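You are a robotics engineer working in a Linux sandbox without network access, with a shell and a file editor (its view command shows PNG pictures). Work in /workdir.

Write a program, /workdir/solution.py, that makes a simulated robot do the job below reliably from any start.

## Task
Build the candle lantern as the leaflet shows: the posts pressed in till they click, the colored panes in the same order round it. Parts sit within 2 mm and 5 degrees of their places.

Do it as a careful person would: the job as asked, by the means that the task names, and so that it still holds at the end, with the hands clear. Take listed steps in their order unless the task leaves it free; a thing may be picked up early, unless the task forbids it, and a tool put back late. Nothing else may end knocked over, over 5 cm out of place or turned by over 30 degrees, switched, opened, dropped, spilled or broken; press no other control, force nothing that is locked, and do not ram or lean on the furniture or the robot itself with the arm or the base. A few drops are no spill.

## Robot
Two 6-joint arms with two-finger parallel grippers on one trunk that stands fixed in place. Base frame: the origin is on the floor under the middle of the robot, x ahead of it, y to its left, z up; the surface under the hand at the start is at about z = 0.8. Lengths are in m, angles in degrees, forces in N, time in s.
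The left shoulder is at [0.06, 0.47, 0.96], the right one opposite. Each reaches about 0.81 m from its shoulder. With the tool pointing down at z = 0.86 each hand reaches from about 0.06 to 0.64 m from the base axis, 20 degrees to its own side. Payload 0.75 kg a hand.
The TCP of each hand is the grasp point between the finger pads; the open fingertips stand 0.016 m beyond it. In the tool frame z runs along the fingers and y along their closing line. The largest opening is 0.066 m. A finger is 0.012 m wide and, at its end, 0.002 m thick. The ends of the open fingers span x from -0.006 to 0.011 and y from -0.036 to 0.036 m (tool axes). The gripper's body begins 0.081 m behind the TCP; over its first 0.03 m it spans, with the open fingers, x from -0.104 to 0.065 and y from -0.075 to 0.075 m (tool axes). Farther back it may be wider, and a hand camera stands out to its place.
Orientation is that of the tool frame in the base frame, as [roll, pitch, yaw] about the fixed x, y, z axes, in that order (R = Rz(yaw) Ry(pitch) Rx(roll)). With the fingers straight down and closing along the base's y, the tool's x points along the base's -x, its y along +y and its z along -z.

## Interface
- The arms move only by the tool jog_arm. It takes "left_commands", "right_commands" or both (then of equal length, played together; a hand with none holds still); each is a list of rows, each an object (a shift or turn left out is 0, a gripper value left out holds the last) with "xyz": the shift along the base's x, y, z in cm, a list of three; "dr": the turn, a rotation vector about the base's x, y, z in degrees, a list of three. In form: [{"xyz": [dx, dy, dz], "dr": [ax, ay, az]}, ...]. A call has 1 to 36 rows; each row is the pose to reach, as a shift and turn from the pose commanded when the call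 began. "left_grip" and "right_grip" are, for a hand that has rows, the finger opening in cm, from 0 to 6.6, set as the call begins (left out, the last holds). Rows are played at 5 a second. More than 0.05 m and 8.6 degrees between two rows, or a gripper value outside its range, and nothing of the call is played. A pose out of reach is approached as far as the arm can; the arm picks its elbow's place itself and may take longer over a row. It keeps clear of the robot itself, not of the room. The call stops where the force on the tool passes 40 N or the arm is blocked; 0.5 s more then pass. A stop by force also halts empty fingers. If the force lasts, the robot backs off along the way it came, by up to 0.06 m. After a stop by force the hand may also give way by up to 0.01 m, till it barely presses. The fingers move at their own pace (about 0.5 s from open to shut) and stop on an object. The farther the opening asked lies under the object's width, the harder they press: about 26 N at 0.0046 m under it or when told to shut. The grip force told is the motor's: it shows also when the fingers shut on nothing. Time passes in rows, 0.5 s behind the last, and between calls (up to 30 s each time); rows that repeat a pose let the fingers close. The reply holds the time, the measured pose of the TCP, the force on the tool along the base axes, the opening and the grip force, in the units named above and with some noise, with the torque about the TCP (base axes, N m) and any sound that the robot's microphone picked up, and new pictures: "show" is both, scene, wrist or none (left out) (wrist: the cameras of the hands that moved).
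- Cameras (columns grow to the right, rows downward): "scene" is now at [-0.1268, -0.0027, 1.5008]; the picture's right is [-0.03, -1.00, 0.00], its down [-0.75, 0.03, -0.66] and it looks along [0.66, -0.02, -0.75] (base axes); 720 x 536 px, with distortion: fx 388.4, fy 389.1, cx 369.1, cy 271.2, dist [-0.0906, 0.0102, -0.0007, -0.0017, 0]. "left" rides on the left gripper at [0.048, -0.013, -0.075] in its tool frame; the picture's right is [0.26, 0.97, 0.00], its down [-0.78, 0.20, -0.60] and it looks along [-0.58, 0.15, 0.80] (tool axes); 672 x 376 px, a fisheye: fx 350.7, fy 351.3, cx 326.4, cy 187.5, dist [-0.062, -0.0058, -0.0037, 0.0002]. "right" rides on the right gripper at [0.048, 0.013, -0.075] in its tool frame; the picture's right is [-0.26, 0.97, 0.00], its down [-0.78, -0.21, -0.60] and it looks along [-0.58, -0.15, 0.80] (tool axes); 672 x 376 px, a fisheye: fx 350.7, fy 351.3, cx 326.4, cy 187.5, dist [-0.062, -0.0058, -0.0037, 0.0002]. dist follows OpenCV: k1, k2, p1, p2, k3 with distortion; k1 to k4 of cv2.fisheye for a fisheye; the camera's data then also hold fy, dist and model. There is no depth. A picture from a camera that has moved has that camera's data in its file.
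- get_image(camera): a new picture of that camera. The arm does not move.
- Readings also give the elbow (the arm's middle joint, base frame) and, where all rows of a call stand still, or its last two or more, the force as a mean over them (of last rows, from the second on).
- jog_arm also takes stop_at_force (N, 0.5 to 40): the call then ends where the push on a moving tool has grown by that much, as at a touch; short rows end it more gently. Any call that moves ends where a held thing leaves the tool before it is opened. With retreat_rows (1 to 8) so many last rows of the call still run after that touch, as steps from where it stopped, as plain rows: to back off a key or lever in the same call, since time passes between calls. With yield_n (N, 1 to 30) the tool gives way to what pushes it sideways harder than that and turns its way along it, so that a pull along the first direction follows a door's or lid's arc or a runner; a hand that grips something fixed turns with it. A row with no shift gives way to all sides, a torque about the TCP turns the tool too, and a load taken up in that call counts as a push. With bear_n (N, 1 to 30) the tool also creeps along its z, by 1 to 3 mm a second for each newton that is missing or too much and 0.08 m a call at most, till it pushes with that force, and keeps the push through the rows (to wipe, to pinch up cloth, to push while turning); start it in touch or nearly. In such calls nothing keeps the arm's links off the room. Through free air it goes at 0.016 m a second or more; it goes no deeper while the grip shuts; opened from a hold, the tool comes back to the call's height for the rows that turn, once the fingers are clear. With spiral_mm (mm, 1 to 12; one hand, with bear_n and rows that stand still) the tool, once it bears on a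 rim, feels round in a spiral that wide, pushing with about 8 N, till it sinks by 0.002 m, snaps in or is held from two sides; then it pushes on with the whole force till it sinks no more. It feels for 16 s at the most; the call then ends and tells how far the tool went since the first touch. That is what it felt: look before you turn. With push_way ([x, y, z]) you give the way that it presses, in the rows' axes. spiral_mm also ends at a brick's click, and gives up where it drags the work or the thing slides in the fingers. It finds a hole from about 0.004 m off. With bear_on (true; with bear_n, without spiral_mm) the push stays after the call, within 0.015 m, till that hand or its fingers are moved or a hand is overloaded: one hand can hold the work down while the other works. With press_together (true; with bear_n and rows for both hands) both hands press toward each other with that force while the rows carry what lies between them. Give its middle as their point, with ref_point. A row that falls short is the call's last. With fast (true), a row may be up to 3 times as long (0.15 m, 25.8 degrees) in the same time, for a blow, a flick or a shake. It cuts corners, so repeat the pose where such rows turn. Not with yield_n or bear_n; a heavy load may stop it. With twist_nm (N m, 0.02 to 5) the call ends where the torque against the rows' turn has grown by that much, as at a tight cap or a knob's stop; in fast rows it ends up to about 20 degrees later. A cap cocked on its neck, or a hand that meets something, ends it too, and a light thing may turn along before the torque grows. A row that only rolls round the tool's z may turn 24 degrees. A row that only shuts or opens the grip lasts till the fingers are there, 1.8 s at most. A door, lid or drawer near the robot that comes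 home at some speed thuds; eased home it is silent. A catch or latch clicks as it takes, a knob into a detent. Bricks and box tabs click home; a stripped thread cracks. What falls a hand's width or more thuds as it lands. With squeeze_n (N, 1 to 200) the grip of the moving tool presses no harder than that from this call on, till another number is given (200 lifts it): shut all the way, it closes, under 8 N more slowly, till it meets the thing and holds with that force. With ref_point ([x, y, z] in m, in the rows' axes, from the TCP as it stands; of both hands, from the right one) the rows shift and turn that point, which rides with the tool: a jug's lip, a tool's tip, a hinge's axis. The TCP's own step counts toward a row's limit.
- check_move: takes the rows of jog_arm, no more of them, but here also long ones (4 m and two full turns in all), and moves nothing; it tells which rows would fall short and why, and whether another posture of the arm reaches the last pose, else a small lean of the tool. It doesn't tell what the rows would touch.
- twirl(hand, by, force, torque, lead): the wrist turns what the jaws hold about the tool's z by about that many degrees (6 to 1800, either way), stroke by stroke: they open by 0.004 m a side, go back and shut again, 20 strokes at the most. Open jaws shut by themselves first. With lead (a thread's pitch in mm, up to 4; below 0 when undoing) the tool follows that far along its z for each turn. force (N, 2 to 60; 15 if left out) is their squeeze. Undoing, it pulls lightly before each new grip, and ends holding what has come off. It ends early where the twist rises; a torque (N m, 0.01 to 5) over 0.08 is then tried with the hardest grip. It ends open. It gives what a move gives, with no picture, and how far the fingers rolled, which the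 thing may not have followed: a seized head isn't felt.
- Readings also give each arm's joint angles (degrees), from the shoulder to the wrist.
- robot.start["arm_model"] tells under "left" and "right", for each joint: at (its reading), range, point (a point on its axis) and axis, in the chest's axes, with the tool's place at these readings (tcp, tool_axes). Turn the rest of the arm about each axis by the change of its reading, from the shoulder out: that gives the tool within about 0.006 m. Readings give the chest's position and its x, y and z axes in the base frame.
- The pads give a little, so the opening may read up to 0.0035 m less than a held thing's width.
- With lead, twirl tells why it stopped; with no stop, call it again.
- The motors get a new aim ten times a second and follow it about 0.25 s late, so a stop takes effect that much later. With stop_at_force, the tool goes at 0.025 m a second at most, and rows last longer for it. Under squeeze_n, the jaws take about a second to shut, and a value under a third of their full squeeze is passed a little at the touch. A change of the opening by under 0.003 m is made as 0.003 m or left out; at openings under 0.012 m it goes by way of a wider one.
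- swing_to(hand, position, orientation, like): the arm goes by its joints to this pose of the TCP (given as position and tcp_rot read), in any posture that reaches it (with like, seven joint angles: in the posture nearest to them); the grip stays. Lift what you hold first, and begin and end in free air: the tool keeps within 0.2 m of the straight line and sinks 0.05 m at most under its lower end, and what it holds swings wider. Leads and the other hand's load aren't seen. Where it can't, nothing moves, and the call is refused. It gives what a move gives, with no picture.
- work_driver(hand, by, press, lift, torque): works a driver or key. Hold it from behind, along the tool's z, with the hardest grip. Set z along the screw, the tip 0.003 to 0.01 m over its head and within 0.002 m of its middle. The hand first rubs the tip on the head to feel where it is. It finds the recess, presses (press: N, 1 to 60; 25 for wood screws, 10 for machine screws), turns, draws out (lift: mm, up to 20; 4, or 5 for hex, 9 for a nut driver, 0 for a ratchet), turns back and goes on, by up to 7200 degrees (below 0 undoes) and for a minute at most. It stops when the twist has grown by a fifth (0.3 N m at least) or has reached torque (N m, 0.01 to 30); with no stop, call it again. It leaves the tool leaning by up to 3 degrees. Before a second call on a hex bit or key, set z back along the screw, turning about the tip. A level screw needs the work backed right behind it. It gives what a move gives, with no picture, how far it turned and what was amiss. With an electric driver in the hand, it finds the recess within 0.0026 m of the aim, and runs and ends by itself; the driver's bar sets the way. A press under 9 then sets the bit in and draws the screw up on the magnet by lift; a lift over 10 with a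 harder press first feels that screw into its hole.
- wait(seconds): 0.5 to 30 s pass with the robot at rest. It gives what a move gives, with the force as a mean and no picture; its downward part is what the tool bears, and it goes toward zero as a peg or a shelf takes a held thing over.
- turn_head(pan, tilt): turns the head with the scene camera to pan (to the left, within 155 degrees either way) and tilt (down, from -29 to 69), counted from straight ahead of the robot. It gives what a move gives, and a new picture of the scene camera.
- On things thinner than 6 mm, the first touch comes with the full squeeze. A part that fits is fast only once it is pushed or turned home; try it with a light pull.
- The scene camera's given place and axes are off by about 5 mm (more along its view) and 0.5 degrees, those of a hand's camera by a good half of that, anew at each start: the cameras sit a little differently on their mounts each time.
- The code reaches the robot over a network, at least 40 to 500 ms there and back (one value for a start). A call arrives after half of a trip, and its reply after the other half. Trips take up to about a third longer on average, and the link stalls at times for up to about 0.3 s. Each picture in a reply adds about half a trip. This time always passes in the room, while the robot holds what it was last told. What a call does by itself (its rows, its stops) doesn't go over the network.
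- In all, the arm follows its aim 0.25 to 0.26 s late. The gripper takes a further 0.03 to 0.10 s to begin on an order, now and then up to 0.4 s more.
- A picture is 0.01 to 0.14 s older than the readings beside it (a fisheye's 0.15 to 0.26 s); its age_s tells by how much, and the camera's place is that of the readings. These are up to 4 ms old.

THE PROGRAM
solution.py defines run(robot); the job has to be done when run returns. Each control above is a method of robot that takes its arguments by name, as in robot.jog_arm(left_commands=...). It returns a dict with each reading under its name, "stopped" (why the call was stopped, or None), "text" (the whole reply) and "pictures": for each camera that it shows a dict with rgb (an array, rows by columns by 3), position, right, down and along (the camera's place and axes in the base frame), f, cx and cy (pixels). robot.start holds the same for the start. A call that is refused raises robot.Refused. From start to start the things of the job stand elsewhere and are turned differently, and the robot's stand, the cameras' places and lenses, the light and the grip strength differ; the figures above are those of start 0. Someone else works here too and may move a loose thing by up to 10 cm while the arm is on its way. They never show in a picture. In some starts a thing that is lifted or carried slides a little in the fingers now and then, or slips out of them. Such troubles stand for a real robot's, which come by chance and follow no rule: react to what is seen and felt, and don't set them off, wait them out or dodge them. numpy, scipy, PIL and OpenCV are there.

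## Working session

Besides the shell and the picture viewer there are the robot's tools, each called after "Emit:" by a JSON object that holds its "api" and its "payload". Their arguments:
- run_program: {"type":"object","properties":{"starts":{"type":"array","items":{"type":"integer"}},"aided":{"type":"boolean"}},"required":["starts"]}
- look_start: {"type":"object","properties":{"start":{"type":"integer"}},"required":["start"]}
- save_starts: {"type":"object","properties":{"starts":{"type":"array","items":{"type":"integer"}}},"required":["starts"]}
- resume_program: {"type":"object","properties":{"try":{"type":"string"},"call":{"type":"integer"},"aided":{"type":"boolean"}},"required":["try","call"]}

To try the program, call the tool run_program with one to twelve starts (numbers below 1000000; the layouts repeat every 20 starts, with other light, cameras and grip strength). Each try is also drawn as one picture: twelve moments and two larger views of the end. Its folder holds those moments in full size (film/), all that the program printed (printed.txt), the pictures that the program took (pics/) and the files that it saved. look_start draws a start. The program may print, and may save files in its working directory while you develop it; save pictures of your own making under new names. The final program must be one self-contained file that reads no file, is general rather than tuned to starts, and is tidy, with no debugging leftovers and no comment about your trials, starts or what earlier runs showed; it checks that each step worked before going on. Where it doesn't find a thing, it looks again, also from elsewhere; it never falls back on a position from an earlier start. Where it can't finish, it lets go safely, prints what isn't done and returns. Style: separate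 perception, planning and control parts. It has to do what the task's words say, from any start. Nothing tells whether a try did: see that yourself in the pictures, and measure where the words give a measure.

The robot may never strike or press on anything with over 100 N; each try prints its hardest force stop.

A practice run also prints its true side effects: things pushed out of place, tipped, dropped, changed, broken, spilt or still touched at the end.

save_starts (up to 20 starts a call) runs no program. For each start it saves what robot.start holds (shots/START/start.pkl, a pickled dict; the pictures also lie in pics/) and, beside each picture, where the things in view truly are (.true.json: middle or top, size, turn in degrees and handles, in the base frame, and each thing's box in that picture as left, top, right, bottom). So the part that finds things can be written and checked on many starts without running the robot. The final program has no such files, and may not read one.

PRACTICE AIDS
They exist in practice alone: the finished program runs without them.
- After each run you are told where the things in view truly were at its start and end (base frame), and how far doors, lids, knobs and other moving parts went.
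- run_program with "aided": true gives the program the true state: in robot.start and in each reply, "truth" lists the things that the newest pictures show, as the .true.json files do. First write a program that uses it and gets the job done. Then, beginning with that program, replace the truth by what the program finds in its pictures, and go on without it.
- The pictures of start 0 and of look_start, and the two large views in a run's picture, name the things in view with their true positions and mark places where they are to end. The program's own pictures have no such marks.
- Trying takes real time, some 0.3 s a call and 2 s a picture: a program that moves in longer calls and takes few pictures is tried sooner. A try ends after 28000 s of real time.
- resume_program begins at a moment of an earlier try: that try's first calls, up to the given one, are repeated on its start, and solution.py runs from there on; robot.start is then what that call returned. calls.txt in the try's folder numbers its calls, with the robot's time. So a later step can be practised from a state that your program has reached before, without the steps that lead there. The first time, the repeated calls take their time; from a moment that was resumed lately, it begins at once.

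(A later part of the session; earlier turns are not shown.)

View /workdir/tmp/slip166.png

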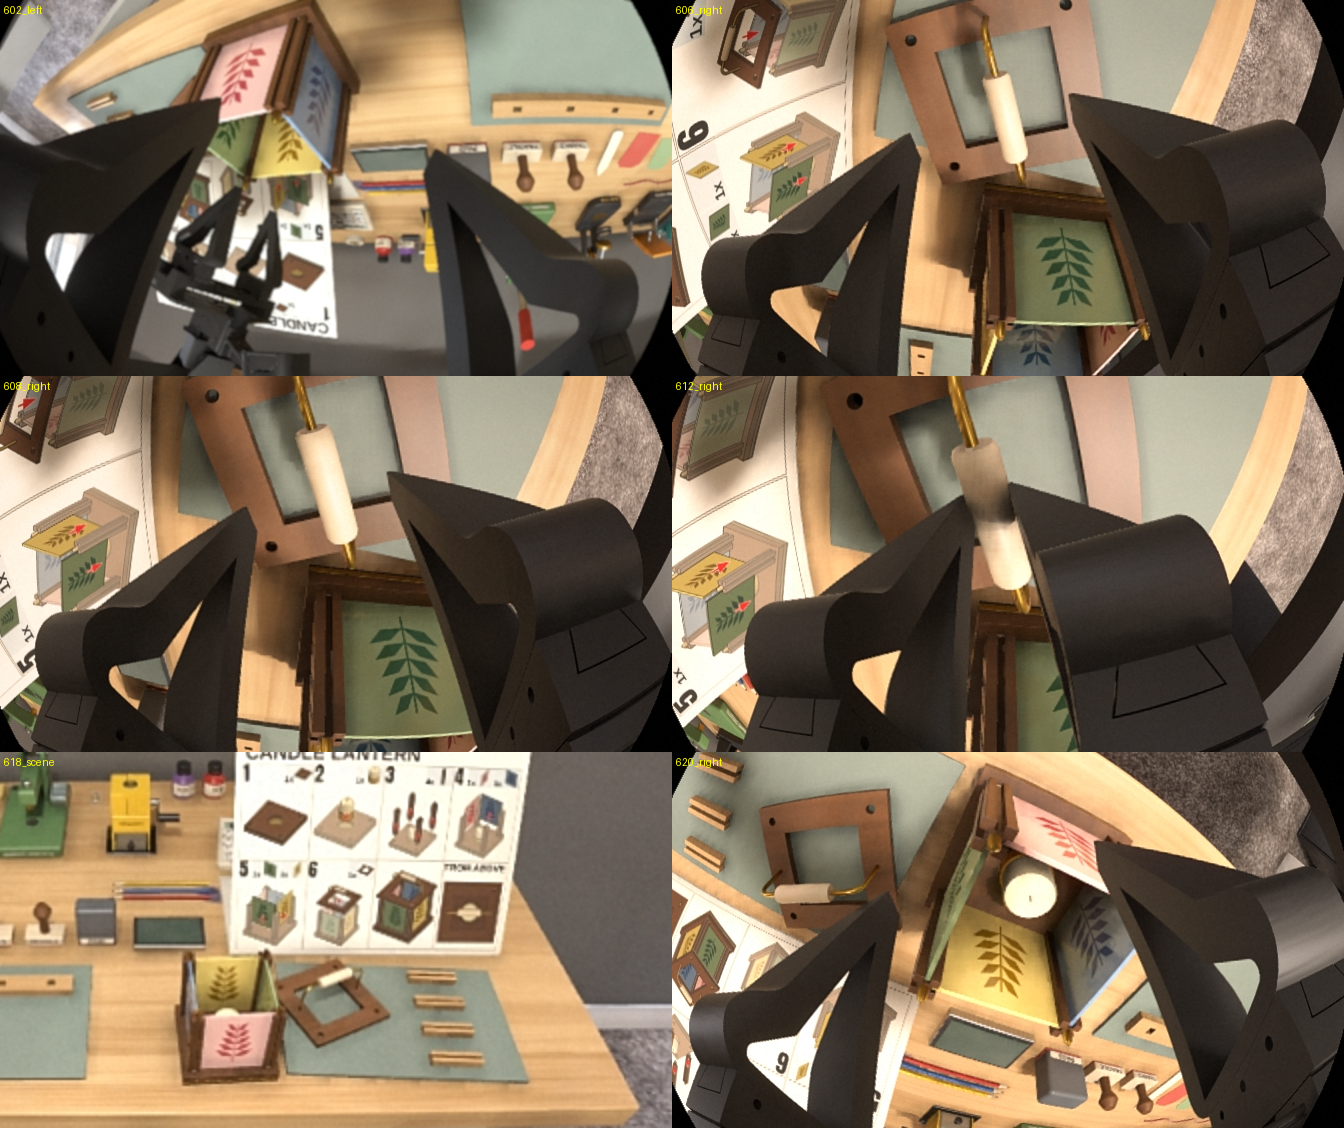

